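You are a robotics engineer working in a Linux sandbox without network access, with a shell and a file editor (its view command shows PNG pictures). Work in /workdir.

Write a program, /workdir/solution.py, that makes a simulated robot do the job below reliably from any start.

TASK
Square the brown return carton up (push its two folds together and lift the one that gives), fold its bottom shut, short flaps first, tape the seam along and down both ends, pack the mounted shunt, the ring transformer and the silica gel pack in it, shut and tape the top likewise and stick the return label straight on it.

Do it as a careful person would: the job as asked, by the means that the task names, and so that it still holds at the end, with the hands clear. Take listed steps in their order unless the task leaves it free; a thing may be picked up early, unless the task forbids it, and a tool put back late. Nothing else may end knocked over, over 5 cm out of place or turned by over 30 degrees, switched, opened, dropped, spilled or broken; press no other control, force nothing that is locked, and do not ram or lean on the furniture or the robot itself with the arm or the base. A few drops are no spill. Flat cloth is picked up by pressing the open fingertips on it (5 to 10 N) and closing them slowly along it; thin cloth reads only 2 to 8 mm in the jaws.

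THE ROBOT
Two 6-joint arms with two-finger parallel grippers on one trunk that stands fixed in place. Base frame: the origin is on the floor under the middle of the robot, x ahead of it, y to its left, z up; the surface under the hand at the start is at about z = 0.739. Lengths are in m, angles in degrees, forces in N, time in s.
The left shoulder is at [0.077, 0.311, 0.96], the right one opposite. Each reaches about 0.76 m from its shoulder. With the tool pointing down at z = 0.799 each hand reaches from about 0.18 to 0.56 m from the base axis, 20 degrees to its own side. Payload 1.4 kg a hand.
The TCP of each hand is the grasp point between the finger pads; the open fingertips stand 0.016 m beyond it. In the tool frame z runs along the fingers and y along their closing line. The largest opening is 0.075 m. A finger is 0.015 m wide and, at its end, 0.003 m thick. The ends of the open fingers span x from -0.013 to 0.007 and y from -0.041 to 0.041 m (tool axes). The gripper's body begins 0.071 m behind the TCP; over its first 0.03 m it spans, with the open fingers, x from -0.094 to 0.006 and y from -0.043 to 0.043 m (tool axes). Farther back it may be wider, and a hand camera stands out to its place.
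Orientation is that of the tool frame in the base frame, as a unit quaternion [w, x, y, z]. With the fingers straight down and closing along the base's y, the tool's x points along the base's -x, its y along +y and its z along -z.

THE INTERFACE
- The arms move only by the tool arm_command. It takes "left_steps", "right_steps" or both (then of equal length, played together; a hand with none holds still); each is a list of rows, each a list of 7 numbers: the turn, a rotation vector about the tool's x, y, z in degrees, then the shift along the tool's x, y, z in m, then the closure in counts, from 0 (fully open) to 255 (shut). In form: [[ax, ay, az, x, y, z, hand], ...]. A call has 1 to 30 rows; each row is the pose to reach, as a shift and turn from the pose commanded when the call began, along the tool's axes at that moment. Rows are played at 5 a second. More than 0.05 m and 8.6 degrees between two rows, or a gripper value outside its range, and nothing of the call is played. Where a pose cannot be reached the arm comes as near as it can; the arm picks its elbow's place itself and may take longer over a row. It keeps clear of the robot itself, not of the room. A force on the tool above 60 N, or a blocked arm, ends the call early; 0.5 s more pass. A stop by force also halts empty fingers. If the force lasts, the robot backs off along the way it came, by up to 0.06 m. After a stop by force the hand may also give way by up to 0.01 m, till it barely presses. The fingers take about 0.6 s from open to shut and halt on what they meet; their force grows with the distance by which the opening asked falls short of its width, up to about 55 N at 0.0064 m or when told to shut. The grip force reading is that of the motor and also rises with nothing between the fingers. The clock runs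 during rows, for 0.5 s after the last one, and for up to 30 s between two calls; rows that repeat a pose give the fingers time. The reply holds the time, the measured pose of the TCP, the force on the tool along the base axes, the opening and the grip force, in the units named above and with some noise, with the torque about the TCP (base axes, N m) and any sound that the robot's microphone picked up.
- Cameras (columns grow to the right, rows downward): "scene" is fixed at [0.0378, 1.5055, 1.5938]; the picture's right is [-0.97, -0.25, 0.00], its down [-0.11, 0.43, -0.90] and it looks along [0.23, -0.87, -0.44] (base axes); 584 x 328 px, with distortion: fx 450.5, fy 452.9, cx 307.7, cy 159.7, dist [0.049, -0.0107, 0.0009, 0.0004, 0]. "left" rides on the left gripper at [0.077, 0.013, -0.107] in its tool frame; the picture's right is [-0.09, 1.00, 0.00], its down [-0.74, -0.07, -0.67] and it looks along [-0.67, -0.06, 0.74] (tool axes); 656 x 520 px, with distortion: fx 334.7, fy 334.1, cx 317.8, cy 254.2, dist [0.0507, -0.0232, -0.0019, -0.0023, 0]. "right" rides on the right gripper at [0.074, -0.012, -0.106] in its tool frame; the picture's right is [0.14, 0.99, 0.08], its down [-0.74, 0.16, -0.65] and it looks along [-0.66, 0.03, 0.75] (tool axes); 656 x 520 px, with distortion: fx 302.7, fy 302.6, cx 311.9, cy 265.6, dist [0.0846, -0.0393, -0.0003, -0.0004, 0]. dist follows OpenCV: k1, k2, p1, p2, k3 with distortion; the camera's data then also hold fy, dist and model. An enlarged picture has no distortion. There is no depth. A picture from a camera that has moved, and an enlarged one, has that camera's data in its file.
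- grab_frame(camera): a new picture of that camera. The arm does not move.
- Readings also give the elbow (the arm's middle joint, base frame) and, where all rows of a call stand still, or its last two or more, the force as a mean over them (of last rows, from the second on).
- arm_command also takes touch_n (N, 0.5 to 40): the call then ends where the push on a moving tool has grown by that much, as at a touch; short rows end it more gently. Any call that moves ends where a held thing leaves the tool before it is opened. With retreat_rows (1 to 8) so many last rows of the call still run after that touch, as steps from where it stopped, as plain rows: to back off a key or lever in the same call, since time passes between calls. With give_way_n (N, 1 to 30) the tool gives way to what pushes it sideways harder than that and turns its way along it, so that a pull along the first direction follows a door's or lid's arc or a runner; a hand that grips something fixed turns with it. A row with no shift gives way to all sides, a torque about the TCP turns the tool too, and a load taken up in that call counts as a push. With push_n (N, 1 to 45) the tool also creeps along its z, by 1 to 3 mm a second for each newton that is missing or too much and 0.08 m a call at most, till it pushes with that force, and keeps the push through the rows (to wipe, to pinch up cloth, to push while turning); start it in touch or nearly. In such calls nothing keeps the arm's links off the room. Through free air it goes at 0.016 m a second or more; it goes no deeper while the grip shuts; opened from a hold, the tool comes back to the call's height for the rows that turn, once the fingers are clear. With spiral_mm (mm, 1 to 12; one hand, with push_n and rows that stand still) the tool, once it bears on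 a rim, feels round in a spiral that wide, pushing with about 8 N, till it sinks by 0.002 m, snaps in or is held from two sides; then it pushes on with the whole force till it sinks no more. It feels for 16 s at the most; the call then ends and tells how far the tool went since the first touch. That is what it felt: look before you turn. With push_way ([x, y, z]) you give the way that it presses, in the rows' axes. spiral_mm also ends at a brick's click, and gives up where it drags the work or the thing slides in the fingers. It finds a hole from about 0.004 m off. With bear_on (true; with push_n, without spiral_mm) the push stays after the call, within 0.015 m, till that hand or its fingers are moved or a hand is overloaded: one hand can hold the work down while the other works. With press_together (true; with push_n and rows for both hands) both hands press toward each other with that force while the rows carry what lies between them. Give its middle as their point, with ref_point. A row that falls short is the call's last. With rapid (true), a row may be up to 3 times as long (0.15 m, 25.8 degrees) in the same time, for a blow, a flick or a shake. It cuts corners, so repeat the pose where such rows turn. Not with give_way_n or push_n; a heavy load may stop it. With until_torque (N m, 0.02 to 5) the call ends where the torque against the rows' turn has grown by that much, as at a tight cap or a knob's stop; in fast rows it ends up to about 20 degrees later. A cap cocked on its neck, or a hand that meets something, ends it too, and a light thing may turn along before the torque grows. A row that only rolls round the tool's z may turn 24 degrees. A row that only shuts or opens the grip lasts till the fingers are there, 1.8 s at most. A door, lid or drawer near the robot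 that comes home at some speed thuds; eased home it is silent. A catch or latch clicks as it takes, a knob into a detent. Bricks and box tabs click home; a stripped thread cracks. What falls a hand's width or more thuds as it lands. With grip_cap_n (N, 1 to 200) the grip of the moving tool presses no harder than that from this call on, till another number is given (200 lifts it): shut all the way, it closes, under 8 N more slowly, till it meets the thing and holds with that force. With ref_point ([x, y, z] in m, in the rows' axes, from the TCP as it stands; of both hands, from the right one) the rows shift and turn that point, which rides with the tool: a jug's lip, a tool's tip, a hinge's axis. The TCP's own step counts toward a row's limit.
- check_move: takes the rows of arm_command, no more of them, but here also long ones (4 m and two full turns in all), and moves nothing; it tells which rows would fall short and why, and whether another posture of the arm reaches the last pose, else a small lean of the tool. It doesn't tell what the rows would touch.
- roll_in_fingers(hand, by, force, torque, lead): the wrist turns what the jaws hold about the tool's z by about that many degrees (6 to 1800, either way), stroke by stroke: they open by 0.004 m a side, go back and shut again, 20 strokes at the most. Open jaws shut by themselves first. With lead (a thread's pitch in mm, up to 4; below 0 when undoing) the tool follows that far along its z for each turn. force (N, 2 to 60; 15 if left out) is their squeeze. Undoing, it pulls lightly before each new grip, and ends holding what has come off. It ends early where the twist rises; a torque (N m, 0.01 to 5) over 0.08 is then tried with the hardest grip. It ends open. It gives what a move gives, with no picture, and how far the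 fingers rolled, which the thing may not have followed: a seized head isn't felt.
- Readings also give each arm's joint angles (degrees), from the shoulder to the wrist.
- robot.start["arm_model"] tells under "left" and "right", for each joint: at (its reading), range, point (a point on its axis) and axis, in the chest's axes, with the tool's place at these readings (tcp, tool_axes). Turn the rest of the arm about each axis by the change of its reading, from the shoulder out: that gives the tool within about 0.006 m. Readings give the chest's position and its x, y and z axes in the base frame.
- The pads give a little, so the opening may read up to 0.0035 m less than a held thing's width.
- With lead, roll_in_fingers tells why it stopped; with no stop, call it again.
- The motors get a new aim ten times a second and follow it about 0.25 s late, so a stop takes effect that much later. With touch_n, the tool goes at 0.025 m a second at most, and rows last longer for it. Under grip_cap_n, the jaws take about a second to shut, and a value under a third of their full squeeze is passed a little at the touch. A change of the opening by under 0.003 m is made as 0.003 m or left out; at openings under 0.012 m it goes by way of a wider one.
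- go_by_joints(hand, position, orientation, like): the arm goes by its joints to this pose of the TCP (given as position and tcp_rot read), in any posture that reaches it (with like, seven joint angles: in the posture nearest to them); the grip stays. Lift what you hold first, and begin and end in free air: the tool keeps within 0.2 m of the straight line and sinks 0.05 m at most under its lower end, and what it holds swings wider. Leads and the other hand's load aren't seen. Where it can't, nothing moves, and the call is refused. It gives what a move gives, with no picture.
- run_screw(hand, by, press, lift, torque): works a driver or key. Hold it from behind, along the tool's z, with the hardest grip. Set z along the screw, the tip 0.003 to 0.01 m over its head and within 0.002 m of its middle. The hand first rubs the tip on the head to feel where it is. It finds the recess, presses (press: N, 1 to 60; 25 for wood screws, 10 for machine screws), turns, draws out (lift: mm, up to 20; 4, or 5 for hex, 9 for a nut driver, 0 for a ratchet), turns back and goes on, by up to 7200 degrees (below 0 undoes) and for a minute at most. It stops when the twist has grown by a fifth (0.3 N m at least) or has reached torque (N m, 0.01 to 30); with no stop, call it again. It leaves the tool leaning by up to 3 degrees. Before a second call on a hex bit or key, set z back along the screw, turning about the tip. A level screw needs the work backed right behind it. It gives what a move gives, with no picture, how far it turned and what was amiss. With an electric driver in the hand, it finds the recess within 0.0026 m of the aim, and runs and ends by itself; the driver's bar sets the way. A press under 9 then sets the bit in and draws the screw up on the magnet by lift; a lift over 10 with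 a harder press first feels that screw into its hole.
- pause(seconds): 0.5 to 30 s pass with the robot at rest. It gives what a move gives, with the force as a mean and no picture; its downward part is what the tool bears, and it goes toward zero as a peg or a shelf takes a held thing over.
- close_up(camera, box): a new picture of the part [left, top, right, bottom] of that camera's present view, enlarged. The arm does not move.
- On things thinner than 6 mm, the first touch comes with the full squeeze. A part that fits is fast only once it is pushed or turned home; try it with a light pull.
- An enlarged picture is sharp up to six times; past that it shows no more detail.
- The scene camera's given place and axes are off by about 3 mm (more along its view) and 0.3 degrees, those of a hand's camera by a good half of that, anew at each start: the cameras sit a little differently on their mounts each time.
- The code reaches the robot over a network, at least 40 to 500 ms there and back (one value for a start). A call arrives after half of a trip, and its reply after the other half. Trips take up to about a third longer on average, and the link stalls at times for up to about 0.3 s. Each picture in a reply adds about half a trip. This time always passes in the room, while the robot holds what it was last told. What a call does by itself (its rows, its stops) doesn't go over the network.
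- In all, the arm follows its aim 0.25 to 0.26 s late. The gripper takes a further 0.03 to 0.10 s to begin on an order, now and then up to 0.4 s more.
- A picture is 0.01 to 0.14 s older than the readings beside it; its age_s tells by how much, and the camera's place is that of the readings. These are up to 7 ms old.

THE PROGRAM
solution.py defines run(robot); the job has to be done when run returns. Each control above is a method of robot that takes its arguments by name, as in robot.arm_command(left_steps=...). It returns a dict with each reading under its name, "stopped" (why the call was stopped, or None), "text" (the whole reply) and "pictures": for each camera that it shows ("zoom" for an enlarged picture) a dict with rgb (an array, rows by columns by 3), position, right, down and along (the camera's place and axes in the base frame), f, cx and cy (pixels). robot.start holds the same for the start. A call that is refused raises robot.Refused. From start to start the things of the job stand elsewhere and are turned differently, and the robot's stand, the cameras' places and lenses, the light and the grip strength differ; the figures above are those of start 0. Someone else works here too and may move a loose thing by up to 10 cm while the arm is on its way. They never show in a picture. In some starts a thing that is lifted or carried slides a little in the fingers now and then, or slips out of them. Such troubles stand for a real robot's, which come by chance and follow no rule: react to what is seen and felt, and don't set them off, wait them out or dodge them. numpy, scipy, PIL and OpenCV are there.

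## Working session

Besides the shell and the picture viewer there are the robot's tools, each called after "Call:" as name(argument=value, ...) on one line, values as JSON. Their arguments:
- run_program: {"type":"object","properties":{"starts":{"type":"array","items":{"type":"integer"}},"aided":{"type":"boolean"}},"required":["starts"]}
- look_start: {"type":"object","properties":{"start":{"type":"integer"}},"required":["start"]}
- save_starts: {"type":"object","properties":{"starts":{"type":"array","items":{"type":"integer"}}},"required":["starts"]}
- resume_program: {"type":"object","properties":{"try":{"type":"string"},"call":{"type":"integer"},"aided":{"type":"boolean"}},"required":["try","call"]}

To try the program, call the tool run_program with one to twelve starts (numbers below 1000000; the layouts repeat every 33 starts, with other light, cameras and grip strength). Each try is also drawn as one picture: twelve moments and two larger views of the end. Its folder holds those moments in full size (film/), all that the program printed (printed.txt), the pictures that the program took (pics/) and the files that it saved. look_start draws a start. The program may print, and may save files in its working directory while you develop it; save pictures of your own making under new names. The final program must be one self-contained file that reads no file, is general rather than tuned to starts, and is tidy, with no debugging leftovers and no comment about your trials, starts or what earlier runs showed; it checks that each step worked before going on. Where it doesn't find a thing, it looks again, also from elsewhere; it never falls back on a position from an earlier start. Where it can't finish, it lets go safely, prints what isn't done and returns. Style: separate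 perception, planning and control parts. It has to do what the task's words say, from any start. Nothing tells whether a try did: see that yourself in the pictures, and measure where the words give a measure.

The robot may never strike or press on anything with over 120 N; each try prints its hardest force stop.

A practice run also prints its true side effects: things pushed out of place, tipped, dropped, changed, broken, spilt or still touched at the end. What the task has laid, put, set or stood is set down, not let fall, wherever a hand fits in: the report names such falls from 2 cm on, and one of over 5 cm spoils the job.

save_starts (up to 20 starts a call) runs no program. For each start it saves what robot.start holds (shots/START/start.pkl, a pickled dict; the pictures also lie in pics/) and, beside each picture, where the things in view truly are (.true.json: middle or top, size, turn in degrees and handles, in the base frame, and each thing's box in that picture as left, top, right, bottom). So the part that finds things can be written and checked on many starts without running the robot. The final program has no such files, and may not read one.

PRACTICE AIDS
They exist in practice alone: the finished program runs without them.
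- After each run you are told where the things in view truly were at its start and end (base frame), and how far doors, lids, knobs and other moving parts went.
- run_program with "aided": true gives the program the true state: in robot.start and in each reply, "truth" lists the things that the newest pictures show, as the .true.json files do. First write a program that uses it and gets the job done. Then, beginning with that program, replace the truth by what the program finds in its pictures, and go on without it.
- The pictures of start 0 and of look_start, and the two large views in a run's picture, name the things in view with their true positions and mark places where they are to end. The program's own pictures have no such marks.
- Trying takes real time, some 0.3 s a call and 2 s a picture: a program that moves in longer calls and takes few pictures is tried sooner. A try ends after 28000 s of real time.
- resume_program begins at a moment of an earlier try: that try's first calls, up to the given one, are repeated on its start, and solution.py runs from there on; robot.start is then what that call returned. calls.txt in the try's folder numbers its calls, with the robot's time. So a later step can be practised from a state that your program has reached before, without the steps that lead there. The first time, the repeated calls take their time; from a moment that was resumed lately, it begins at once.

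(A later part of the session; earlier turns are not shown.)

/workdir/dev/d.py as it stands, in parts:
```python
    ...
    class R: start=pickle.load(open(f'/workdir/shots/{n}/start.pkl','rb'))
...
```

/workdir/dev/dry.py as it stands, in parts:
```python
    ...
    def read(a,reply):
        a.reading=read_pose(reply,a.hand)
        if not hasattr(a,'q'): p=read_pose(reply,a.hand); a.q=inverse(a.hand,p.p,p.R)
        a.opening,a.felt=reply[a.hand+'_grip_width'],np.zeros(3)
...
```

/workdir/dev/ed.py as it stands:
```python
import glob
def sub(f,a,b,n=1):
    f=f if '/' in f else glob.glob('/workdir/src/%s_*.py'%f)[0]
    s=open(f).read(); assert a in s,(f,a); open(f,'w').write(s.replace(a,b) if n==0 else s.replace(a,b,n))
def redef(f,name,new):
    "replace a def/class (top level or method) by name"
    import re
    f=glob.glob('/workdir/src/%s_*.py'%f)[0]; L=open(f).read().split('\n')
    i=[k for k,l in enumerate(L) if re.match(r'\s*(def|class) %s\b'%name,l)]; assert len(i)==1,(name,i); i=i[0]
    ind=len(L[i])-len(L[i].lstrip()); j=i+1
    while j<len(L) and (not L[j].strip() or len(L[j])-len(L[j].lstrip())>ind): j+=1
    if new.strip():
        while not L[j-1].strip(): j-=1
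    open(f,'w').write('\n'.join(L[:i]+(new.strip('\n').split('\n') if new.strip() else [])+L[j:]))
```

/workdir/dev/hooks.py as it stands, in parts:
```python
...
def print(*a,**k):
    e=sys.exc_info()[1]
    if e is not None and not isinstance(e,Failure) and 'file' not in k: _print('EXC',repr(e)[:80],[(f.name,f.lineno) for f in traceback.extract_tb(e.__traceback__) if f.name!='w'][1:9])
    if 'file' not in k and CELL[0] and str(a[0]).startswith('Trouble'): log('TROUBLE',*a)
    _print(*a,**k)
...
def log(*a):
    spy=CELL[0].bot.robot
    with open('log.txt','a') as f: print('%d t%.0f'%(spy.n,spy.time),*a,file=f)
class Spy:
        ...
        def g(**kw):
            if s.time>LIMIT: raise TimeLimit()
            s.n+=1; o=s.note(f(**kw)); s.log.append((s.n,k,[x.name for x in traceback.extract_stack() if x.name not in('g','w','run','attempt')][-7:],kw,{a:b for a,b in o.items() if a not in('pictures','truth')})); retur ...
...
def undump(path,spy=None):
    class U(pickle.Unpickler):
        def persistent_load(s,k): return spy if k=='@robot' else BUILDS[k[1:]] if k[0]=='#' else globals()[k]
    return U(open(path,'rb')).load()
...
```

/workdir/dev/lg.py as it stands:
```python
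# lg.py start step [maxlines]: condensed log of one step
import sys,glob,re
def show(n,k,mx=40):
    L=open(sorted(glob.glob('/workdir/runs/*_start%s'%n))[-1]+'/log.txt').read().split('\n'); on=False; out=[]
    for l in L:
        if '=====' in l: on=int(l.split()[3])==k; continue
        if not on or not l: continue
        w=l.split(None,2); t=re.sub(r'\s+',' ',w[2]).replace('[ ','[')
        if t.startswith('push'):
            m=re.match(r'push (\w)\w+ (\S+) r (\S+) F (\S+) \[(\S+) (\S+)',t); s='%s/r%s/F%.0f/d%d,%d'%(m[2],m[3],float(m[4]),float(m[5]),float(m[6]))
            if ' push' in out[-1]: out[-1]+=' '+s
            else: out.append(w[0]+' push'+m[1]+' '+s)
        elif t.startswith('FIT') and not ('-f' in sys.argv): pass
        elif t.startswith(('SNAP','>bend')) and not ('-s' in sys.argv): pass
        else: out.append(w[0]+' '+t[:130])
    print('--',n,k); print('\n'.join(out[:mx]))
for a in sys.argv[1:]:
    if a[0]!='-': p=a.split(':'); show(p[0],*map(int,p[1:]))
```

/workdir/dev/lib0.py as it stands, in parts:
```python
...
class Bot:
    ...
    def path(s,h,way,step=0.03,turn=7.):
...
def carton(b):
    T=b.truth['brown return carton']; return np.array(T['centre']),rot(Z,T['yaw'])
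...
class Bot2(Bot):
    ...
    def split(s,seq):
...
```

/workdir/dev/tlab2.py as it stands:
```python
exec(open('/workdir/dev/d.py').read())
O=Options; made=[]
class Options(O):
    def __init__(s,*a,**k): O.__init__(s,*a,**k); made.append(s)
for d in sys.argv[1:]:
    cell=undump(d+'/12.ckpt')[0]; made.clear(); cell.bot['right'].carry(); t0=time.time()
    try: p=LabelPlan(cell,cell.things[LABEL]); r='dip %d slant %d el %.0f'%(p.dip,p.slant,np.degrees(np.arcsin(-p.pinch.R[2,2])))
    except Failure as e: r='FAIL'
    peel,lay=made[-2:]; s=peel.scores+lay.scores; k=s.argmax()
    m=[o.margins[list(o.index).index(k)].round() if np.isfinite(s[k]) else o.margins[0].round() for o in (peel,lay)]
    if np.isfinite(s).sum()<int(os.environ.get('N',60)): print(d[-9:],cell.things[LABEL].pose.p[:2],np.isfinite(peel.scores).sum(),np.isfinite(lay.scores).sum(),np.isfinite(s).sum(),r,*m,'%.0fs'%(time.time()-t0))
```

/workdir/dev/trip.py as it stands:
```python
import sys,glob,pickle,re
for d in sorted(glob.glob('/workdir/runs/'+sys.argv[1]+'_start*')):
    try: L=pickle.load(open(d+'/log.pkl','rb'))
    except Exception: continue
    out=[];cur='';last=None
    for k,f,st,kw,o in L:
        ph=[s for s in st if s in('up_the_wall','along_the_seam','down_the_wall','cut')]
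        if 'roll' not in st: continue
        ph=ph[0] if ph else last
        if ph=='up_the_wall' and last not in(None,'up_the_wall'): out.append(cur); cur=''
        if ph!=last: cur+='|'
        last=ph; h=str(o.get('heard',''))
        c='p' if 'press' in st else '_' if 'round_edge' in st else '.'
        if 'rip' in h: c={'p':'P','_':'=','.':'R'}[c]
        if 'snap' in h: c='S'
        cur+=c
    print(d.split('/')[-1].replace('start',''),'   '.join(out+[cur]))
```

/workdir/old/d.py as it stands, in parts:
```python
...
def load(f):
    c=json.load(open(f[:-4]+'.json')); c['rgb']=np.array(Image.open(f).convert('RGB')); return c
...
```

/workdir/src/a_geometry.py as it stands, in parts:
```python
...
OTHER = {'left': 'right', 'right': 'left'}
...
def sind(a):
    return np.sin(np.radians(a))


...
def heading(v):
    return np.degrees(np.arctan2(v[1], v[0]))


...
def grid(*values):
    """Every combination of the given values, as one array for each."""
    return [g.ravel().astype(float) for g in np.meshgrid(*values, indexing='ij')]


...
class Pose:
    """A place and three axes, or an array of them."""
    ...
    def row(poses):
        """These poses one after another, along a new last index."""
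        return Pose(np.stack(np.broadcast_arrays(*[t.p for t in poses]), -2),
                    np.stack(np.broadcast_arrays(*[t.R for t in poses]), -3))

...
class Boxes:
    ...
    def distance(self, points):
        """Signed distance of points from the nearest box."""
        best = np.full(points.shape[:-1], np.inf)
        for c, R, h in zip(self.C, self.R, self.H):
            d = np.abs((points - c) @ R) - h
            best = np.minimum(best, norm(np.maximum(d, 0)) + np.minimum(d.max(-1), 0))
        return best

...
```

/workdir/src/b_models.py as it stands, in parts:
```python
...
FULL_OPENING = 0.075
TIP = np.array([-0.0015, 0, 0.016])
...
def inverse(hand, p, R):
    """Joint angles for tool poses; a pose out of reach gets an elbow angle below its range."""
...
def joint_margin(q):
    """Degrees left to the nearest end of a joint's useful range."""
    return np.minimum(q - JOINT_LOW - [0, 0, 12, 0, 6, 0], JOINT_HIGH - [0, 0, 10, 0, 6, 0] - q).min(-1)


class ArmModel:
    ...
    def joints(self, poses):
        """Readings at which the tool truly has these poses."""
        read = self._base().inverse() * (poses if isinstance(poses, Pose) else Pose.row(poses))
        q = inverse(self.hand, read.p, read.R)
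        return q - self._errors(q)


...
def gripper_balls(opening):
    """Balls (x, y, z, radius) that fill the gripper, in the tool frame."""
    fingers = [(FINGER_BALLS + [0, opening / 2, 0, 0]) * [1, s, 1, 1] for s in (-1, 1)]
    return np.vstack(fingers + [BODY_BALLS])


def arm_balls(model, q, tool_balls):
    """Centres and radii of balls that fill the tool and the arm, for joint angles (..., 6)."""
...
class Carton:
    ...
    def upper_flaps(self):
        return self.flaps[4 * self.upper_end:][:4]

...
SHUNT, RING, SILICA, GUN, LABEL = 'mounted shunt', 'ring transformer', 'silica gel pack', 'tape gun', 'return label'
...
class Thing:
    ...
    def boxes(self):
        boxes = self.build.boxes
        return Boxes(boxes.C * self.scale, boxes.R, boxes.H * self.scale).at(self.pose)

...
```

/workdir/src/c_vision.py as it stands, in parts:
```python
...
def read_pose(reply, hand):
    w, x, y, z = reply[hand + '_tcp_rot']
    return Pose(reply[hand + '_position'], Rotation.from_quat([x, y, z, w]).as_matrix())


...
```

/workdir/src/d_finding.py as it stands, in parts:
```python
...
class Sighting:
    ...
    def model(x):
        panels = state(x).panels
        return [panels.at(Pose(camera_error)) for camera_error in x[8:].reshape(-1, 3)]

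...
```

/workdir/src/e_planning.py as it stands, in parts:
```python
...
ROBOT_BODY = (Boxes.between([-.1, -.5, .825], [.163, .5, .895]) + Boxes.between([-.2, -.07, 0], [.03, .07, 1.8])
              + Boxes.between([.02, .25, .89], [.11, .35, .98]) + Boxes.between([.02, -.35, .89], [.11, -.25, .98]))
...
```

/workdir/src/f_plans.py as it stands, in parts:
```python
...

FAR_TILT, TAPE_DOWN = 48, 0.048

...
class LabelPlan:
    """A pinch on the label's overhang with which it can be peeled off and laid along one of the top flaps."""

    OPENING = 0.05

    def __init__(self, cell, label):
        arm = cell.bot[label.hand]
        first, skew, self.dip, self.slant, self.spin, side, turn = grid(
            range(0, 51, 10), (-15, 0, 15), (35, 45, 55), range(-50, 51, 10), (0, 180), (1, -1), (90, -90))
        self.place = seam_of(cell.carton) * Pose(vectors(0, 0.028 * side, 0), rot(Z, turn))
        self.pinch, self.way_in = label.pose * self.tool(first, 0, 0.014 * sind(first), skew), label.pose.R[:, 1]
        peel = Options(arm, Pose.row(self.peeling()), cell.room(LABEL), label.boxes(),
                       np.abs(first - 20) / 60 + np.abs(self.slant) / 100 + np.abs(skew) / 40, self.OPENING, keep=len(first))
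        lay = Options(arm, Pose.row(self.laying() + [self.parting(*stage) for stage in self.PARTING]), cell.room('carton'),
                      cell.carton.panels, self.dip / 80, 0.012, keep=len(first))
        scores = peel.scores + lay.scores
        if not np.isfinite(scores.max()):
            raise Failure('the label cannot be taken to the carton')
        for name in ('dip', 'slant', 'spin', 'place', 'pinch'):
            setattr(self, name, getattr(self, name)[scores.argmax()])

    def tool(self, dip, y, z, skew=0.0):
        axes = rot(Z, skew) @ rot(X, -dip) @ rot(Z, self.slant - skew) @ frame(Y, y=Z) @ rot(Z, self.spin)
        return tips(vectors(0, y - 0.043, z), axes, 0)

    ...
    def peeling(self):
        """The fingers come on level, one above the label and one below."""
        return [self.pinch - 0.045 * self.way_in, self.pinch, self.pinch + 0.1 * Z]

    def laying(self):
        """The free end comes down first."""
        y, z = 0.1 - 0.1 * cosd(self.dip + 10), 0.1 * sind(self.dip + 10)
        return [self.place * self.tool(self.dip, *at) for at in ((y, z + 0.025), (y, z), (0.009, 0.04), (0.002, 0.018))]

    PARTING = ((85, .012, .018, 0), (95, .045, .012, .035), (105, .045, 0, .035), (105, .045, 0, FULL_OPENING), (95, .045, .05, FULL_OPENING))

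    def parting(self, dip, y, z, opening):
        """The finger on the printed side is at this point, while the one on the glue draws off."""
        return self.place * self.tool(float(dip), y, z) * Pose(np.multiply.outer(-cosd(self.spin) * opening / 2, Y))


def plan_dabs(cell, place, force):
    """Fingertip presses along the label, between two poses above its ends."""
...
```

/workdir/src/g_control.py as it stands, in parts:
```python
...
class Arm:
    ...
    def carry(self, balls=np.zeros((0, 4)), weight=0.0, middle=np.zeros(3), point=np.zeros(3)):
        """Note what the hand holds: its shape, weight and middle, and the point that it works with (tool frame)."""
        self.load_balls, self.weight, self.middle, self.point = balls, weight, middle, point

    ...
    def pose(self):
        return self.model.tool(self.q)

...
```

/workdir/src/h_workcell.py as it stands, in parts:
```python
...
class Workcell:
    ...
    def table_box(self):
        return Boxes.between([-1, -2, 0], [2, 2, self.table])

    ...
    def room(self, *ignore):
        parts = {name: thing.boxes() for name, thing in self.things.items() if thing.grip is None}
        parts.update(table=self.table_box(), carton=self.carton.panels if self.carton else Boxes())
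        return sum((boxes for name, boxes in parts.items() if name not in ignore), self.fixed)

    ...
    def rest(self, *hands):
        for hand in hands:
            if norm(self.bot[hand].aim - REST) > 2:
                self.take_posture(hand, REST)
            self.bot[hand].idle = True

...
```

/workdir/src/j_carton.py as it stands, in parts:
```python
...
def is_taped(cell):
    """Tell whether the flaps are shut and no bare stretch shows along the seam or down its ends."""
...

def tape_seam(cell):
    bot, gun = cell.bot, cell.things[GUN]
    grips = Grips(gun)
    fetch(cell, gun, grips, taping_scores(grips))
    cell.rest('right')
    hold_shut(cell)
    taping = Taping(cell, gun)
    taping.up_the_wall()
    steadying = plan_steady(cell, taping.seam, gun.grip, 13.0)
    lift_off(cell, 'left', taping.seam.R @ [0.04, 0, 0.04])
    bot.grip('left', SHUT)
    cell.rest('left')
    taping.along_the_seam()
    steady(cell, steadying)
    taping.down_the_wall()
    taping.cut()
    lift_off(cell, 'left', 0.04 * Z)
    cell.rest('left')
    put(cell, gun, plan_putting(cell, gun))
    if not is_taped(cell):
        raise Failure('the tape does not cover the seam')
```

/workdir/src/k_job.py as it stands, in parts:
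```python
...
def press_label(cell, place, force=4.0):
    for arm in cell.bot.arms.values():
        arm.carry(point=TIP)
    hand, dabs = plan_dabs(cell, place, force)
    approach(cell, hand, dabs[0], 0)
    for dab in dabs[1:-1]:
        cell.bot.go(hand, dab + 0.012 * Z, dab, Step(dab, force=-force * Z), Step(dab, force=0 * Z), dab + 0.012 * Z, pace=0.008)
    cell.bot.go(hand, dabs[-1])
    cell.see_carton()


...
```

View /workdir/dev/m.png

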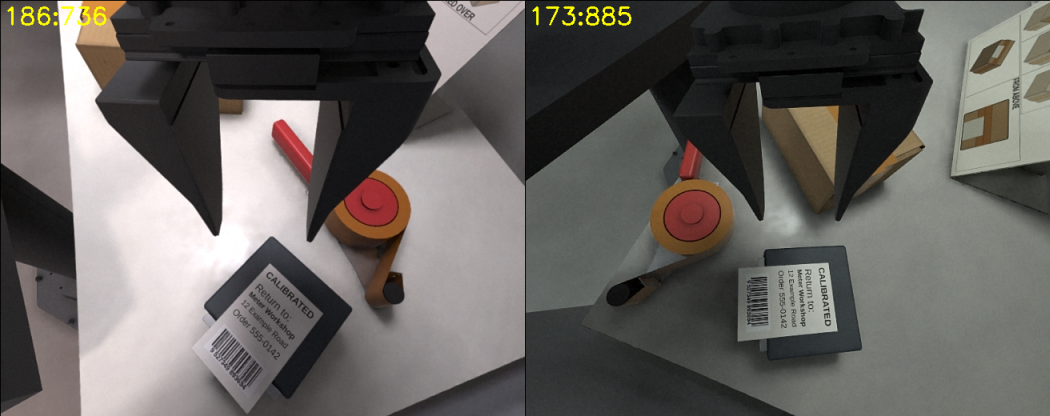

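```bash
cd /workdir && cat > /tmp/t7.py <<'E'
exec(open('/workdir/dev/d.py').read())
for d in ('runs/078_start186','/tmp/dry/21','/tmp/dry/11'):
    cell=undump(d+'/12.ckpt')[0]; arm=cell.bot['right']; arm.carry(); label=cell.things[LABEL]
    p=LabelPlan.__new__(LabelPlan)
    first,skew,p.slant,p.spin=grid(range(0,61,10),range(-45,46,15),range(-70,71,10),(0,180))
    p.pinch,p.way_in=label.pose*p.tool(first,0,0.014*sind(first),skew),label.pose.R[:,1]
    ways=Pose.row(p.peeling()); q=arm.model.joints(ways); m=joint_margin(q)
    c,r=arm_balls(arm.model,q,gripper_balls(.05))
    G={k:(b.distance(c)-r).min(2)*1e3 for k,b in dict(body=ROBOT_BODY,fixed=cell.fixed,gun=cell.things[GUN].boxes(),table=cell.table_box()).items()}
    tot=np.minimum(m.min(1),np.min([g.min(1) for g in G.values()],0))
    print(d,cell.things[GUN].pose.p)
    for k in np.argsort(-tot)[:9]: print(first[k],skew[k],p.slant[k],p.spin[k],m[k].round(),*[(n,g[k].round().astype(int).tolist()) for n,g in G.items() if g[k].min()<40])
E
python3 /tmp/t7.py
```

```text
runs/078_start186 [ 0.574 -0.394  0.773]
60.0 -45.0 -70.0 180.0 [13. 22. 34.] ('fixed', [39, 61, 61])
60.0 -45.0 -60.0 180.0 [11. 19. 31.] ('fixed', [12, 34, 34])
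60.0 -45.0 -70.0 0.0 [11. 17. 33.] ('body', [21, 58, 63]) ('fixed', [16, 38, 38])
60.0 -30.0 -60.0 0.0 [ 8. 13. 28.] ('body', [29, 64, 61]) ('fixed', [18, 40, 40])
60.0 -30.0 -70.0 180.0 [ 5. 15. 25.]
60.0 -15.0 -50.0 0.0 [ 5.  9. 25.] ('body', [30, 67, 59]) ('fixed', [7, 29, 29])
60.0 -30.0 -60.0 180.0 [ 4. 13. 22.] ('fixed', [32, 54, 54])
50.0 -45.0 -70.0 180.0 [ 4. 13. 24.] ('body', [35, 60, 65])
60.0 -30.0 -70.0 0.0 [ 4. 11. 26.] ('body', [26, 64, 60]) ('fixed', [38, 59, 59])
/tmp/dry/21 [ 0.564 -0.412  0.778]
60.0 -45.0 -50.0 0.0 [19. 22. 37.] ('body', [28, 58, 65]) ('fixed', [16, 38, 38])
60.0 -45.0 -60.0 0.0 [15. 19. 35.] ('body', [27, 57, 63]) ('fixed', [33, 55, 55])
60.0 -30.0 -50.0 0.0 [14. 18. 34.] ('body', [33, 67, 63]) ('fixed', [35, 57, 57])
60.0 -15.0 -40.0 0.0 [14. 17. 32.] ('body', [33, 67, 63]) ('fixed', [24, 46, 46])
60.0 0.0 -30.0 0.0 [14. 16. 31.] ('body', [17, 60, 63]) ('fixed', [15, 37, 37])
60.0 -45.0 -70.0 180.0 [14. 23. 35.]
60.0 -45.0 -50.0 180.0 [13. 19. 28.] ('fixed', [19, 42, 42])
60.0 -45.0 -60.0 180.0 [12. 20. 34.]
60.0 -45.0 -70.0 0.0 [12. 18. 33.] ('body', [23, 60, 63])
/tmp/dry/11 [ 0.382 -0.237  0.77 ]
60.0 -45.0 -40.0 180.0 [38. 46. 37.] ('gun', [39, 54, 131])
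60.0 -30.0 -30.0 180.0 [34. 42. 40.]
60.0 0.0 -20.0 180.0 [34. 41. 41.] ('gun', [34, 37, 130])
60.0 -15.0 -30.0 180.0 [40. 48. 33.] ('gun', [33, 45, 130])
50.0 -45.0 -40.0 180.0 [36. 43. 41.] ('gun', [32, 43, 128])
50.0 -30.0 -30.0 180.0 [31. 37. 45.] ('gun', [32, 40, 127])
60.0 -15.0 -20.0 180.0 [31. 38. 44.] ('gun', [40, 49, 132])
60.0 -30.0 -40.0 180.0 [45. 49. 28.] ('gun', [35, 50, 131])
50.0 -30.0 -40.0 180.0 [41. 41. 34.] ('gun', [27, 39, 126])
```

```bash
cd /workdir && cat > dev/tpeel.py <<'E'
exec(open('/workdir/dev/d.py').read())
for d in sorted(glob.glob('/workdir/runs/%s_start*'%sys.argv[1])):
    if not os.path.exists(d+'/13.ckpt'): continue
    cell=undump(d+'/13.ckpt')[0]; arm=cell.bot['right']; lab=cell.things[LABEL].pose
    for k,f,st,kw,o in pickle.load(open(d+'/log.pkl','rb')):
        if 'lay_label' in st and 'grip' in st and kw['right_steps'][0][6]==255:
            p=read_pose(o,'right'); P=lab.inverse()*arm.model.tool(inverse('right',p.p,p.R)); y=P.R[:,1]*np.sign(P.R[2,1]); t=P(TIP); cr=t-y*t[2]/y[2]
            print(d.split('start')[1],'tilt %.0f az %.0f'%(np.degrees(np.arccos(y[2])),heading(P.R[:,2])-90),((t+.057*Y)*1e3).round().astype(int),'cross %.0f'%(57+cr[1]*1e3),end='; ')
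E
python3 dev/tpeel.py '07[168]'
```

```text
139 tilt 9 az 20 [ 1 15  5] cross 14; 142 tilt 19 az 11 [ 0 16 11] cross 13; 144 tilt 19 az 11 [-1 16 12] cross 12; 145 tilt 29 az -45 [ 1 11 15] cross 3; 146 tilt 19 az 10 [ 1 15 10] cross 11; 148 tilt 47 az 15 [-2 27 23] cross 2; 149 tilt 28 az 24 [ 0 17 18] cross 8; 150 tilt 49 az 15 [ 1 17 26] cross -13; 151 tilt 48 az -52 [ 3 25 24] cross -2; 152 tilt 29 az -44 [ 2 16 14] cross 9; 136 tilt 18 az 11 [ 1 15 11] cross 12; 138 tilt 47 az -62 [ 9 23 31] cross -10; 147 tilt 38 az 12 [ 5 24 21] cross 8; 154 tilt 47 az -51 [ 6 20 24] cross -5; 155 tilt 28 az 11 [ 1 16 15] cross 8; 157 tilt 29 az 12 [-1 15 11] cross 9; 159 tilt 19 az 11 [ 0 15 10] cross 12; 161 tilt 19 az 10 [ 0 15  8] cross 12; 162 tilt 19 az 11 [-1 17 10] cross 13; 163 tilt 18 az -51 [ 1 17 13] cross 13; 164 tilt 47 az -51 [ 3 20 23] cross -5; 90 tilt 28 az 12 [ 0 16 14] cross 9; 136 tilt 18 az 11 [ 2 17 12] cross 13; 165 tilt 29 az -54 [ 2 16 15] cross 8; 166 tilt 48 az 14 [-1 19 25] cross -9; 167 tilt 19 az -42 [ 1 16 11] cross 12; 168 tilt 30 az 11 [ 0 17 10] cross 11; 170 tilt 47 az -52 [ 4 25 27] cross -5; 173 tilt 50 az -52 [ 1 12  9] cross 0; 173 tilt 48 az -51 [ 7 24 25] cross -4; 174 tilt 19 az 10 [ 0 17  9] cross 14; 176 tilt 47 az 14 [ 0 22 25] cross -4; 191 tilt 47 az -53 [ 8 23 28] cross -7; 193 tilt 48 az 15 [ 1 22 26] cross -7; 
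```

```bash
cd /workdir && python3 - <<'E'
exec(open('/workdir/dev/ed.py').read())
sub('f','FAR_TILT, TAPE_DOWN = 48, 0.048','FAR_TILT, TAPE_DOWN = 48, 0.046')
sub('f','''    OPENING = 0.05

    def __init__(self, cell, label):''','''    OPENING = 0.05
    PARTING = ((85, .012, .018, 0), (95, .045, .012, .035), (105, .045, 0, .035), (105, .045, 0, FULL_OPENING),
               (95, .045, .05, FULL_OPENING))

    def __init__(self, cell, label):''')
sub('f','''    PARTING = ((85, .012, .018, 0), (95, .045, .012, .035), (105, .045, 0, .035), (105, .045, 0, FULL_OPENING), (95, .045, .05, FULL_OPENING))

''','')
sub('f','range(0, 51, 10), (-15, 0, 15), (35, 45, 55), range(-50, 51, 10), (0, 180)','range(0, 61, 10), range(-30, 31, 15), (35, 45, 55), range(-60, 61, 10), (0, 180)')
sub('f','''        self.pinch, self.way_in = label.pose * self.tool(first, 0, 0.014 * sind(first), skew), label.pose.R[:, 1]
        peel = Options(arm, Pose.row(self.peeling()), cell.room(LABEL), label.boxes(),
                       np.abs(first - 20) / 60 + np.abs(self.slant) / 100 + np.abs(skew) / 40, self.OPENING, keep=len(first))
''','''        self.pinch = label.pose * self.tool(first, 0.011 * sind(first) ** 2, np.minimum(0.014 * sind(first), 0.01), skew)
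        self.way_in = np.outer(0.045 - 0.022 * sind(first), label.pose.R[:, 1])
        cost = np.abs(first - 20) / 60 + np.abs(self.slant) / 100 + np.abs(skew) / 40
        cost += 1.5 * np.sum([first > 50, np.abs(skew) > 15, np.abs(self.slant) > 50], 0)
        peel = Options(arm, Pose.row(self.peeling()), cell.room(LABEL), label.boxes(), cost, self.OPENING, keep=len(first))
''')
sub('f',"'place', 'pinch'):","'place', 'pinch', 'way_in'):")
sub('k','''    hand, dabs = plan_dabs(cell, place, force)
''','''    hand, dabs = plan_dabs(cell, place, force)
    cell.rest(OTHER[hand])
''')
sub('j','''def tape_seam(cell):
''','''def tape_seam(cell):
    if cell.carton.upper_flaps().min() > 75 and is_taped(cell):
        return
''')
E
/usr/bin/time -f %MKB python3 dev/tlab2.py runs/078_start186 /tmp/dry/21 /tmp/dry/11 /tmp/dry/6 /tmp/dry/5 2>&1 || N=999 python3 dev/tlab2.py runs/078_start186 /tmp/dry/21 /tmp/dry/11 /tmp/dry/6 /tmp/dry/5; grep DESK runs/078_start186/log.txt /tmp/dry/21/log.txt; python3 dev/lg.py 165:2:30 | cut -c1-140 | head -24
```

```text
bash: line 1023: /usr/bin/time: No such file or directory
_start186 [ 0.368 -0.496] 240 1750 51 dip 35 slant -50 el 39 [ 2. 28. 21.] [15. 53. 15.] 2s
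mp/dry/21 [ 0.369 -0.491] 444 1610 31 dip 55 slant -40 el 44 [10. 46. 27.] [12. 49. 29.] 2s
mp/dry/11 [ 0.421 -0.411] 2244 1785 228 dip 35 slant 10 el 49 [12. 51. 36.] [15. 41. 24.] 3s
tmp/dry/6 [ 0.401 -0.562] 1092 1750 175 dip 55 slant -40 el 36 [15. 40. 26.] [25. 50. 29.] 3s
tmp/dry/5 [ 0.629 -0.458] 2328 1575 146 dip 55 slant -40 el 36 [42. 26. 26.] [14. 49. 29.] 3s
runs/078_start186/log.txt:52 t139 DESK [0.27  0.028 0.744] -11.999999999987827 0.5875 leaflet [ 0.686 -0.122  0.744]
/tmp/dry/21/log.txt:4 t7 DESK [0.26  0.01  0.749] -11.999999999987827 0.6 leaflet [ 0.71  -0.086  0.749]
-- 165 2
131 PLAN stand the carton up [3. 27. 19.] ['right']
131 >lead_by_flaps
138 GRIP right 0.0029
148 CARTON [0.453 0.021 0.871] yaw -90 up 0 op 76 fl [0 0 0 0 0 0 0 0]
148 PLAN crease the flap [0. 39. -0.] ['left']
148 >lead_by_flaps
154 GRIP left 0.0026
163 CARTON [0.451 0.025 0.871] yaw -89 up 0 op 91 fl [0 26 0 0 0 0 0 0]
163 PAIR plan_short_flap [15. 44. 10.] [27. 63. 11.]
168 GRIP right 0.0026
172 pushl 20/r67/F4/d-1,1 25/r58/F4/d0,0 27/r57/F6/d0,0 30/r56/F8/d-1,1 33/r52/F10/d-1,1 37/r47/F12/d-1,1 39/r46/F13/d0,2 42/r45/F15/d0,2 45
189 CARTON [0.445 0.004 0.871] yaw -88 up 0 op 77 fl [0 26 0 9 0 0 0 0]
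189 PAIR plan_short_flap [29. 64. 16.] [12. 40. 8.]
194 GRIP left 0.0026
198 pushr 46/r67/F4/d-1,-1 64/r67/F4/d-1,-2 83/r64/F4/d-1,-1 102/r60/F4/d0,0 121/r60/F4/d0,1 140/r59/F4/d0,2 161/r59/F3/d0,2
213 CARTON [0.448 0.01 0.871] yaw -88 up 0 op 84 fl [0 -18 0 9 0 0 0 0]
213 PLAN crease the flap [12. 37. -0.] ['right']
213 >lead_by_flaps
221 FAIL pinch the fingers missed the flap
221 FAIL lead_by_flaps the fingers missed the flap
221 TROUBLE Trouble while trying to fold the short bottom flaps: the fingers missed the flap.
221 >let_go
229 CARTON [0.445 0.011 0.871] yaw -88 up 0 op 84 fl [0 114 0 10 0 0 0 0]
```

```bash
cd /workdir
python3 - <<'E'
import glob,re,collections
for d in sorted(glob.glob('/workdir/runs/07[68]_start*')):
    st=None; C=collections.defaultdict(collections.Counter)
    for l in open(d+'/log.txt'):
        if '=====' in l: st=int(l.split()[3])
        for k,p in dict(S='plan_short_flap',c='crease the flap',T='plan_turn',U='stand the carton',b='>bend',O='>open_walls',D='>drag',F='>tip_over').items():
            if p in l: C[st][k]+=1
    print(d[-12:].replace('start',''),' | '.join('%d:'%s+''.join('%s%d'%kv for kv in c.items() if kv[0]!='S') for s,c in C.items()))
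E
python3 dev/lg.py 165:2:60 | cut -c1-230 | sed -n '12p;25,60p'
```

```text
076_136 1:O1 | 2:U1c1b2 | 3:c2b2 | 5:F1U1 | 7:T1 | 9:T1b2 | 10:T2b2
076_138 1:D1O1 | 2:U1c1b2 | 3:c2b2 | 5:F1U1 | 9:T1b2 | 10:T2b2
076_147 1:D1O1 | 2:U1c1b2 | 3:c2b2 | 5:F1U1 | 9:T1b2 | 10:T2b2
076_154 1:D1O1 | 2:U1c1b2 | 3:c2b2 | 5:F1U1 | 9:T1b2 | 10:T2b2
076_155 1:O8D7 | 2:U1c1b2 | 3:c2b2 | 5:F1U4 | 9:T1b2 | 10:T2b2
076_157 1:D1O1 | 2:U1c1b2 | 3:c2b2 | 5:F1U1 | 9:T1b2 | 10:T2b2 | 13:D1
076_159 1:D1O1 | 2:U1c1b2 | 3:c2b2 | 5:F1U1 | 9:T1b2 | 10:T2b2
076_161 1:D1O1 | 2:U1c1b2 | 3:c2b2 | 5:F1U1 | 9:T1b2 | 10:T2b2 | 13:D1
076_162 1:D1O1 | 2:U1c1b2 | 3:c2b2 | 5:F1U1 | 9:T1b2 | 10:T2b2
076_163 1:D1O1 | 2:U1c1b2 | 3:c2b2 | 5:F1U1 | 9:T1b2 | 10:T2b2 | 13:D1
076_164 1:D1O1 | 2:U1c1b2 | 3:c2b2 | 5:F1U1 | 9:T1b2 | 10:T2b2
/076_90 1:D1O1 | 2:U1c1b3 | 3:c2b2 | 5:F1U1 | 9:T1b2 | 10:T2b2 | 13:D1
078_136 1:O1 | 2:U1c1b2 | 3:c2b2 | 5:F1U1 | 9:T1b2 | 10:T2b2
078_165 1:D1O1 | 2:U1c2b3 | 3:c2b2 | 5:F1U1 | 9:T1b2 | 10:T2b2
078_166 1:D1O1 | 2:U1c1b2 | 3:c2b2 | 5:F1U1 | 9:T1b2 | 10:T2b2
078_167 1:D1O1 | 2:U1c1b2 | 3:c2b2 | 5:F1U1 | 9:T1b2 | 10:T2b2
078_168 1:D4O1 | 2:U1c1b2 | 3:c2b2 | 5:F1U1 | 9:T1b2 | 10:T2b2 | 13:D1
078_170 1:D1O1 | 2:U1c1b2 | 3:c2b2 | 5:F1U1 | 9:T1b2 | 10:T2b2
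078_173 1:D1O1 | 2:U1c1b2 | 3:c2b2 | 5:F1U1 | 9:T1b2 | 10:T2b6 | 13:D2
078_174 1:D1O1 | 2:U1c1b2 | 3:c2b2 | 5:F1U1 | 9:T1b2 | 10:T2b2
078_176 1:D1O1 | 2:U1c1b2 | 3:c2b2 | 5:F1U1 | 9:T1b2 | 10:T2b2
078_186 1:D1O1 | 2:U1c1b2 | 3:c2b2 | 5:F1U1 | 9:T1b2 | 10:T2b2
078_191 1:D1O1 | 2:U1c1b2 | 3:c2b2 | 5:F1U1 | 9:T1b2 | 10:T2b2
078_193 1:D1O1 | 2:U1c1b2 | 3:c2b2 | 5:F1U1 | 9:T1b2 | 10:T2b3 | 13:D2
172 pushl 20/r67/F4/d-1,1 25/r58/F4/d0,0 27/r57/F6/d0,0 30/r56/F8/d-1,1 33/r52/F10/d-1,1 37/r47/F12/d-1,1 39/r46/F13/d0,2 42/r45/F15/d0,2 45/r42/F16/d0,2
229 PAIR plan_short_flap [15. 44. 12.] [30. 67. 47.]
234 GRIP right 0.0026
238 pushl 29/r65/F4/d-1,3 51/r64/F4/d-2,2 68/r62/F4/d-1,1 82/r61/F4/d0,0 99/r58/F4/d0,0 119/r55/F4/d0,-1 140/r61/F4/d0,-1 160/r60/F3/d0,-1
254 CARTON [0.447 0.02 0.871] yaw -88 up 0 op 90 fl [0 95 0 94 0 0 0 0]
```

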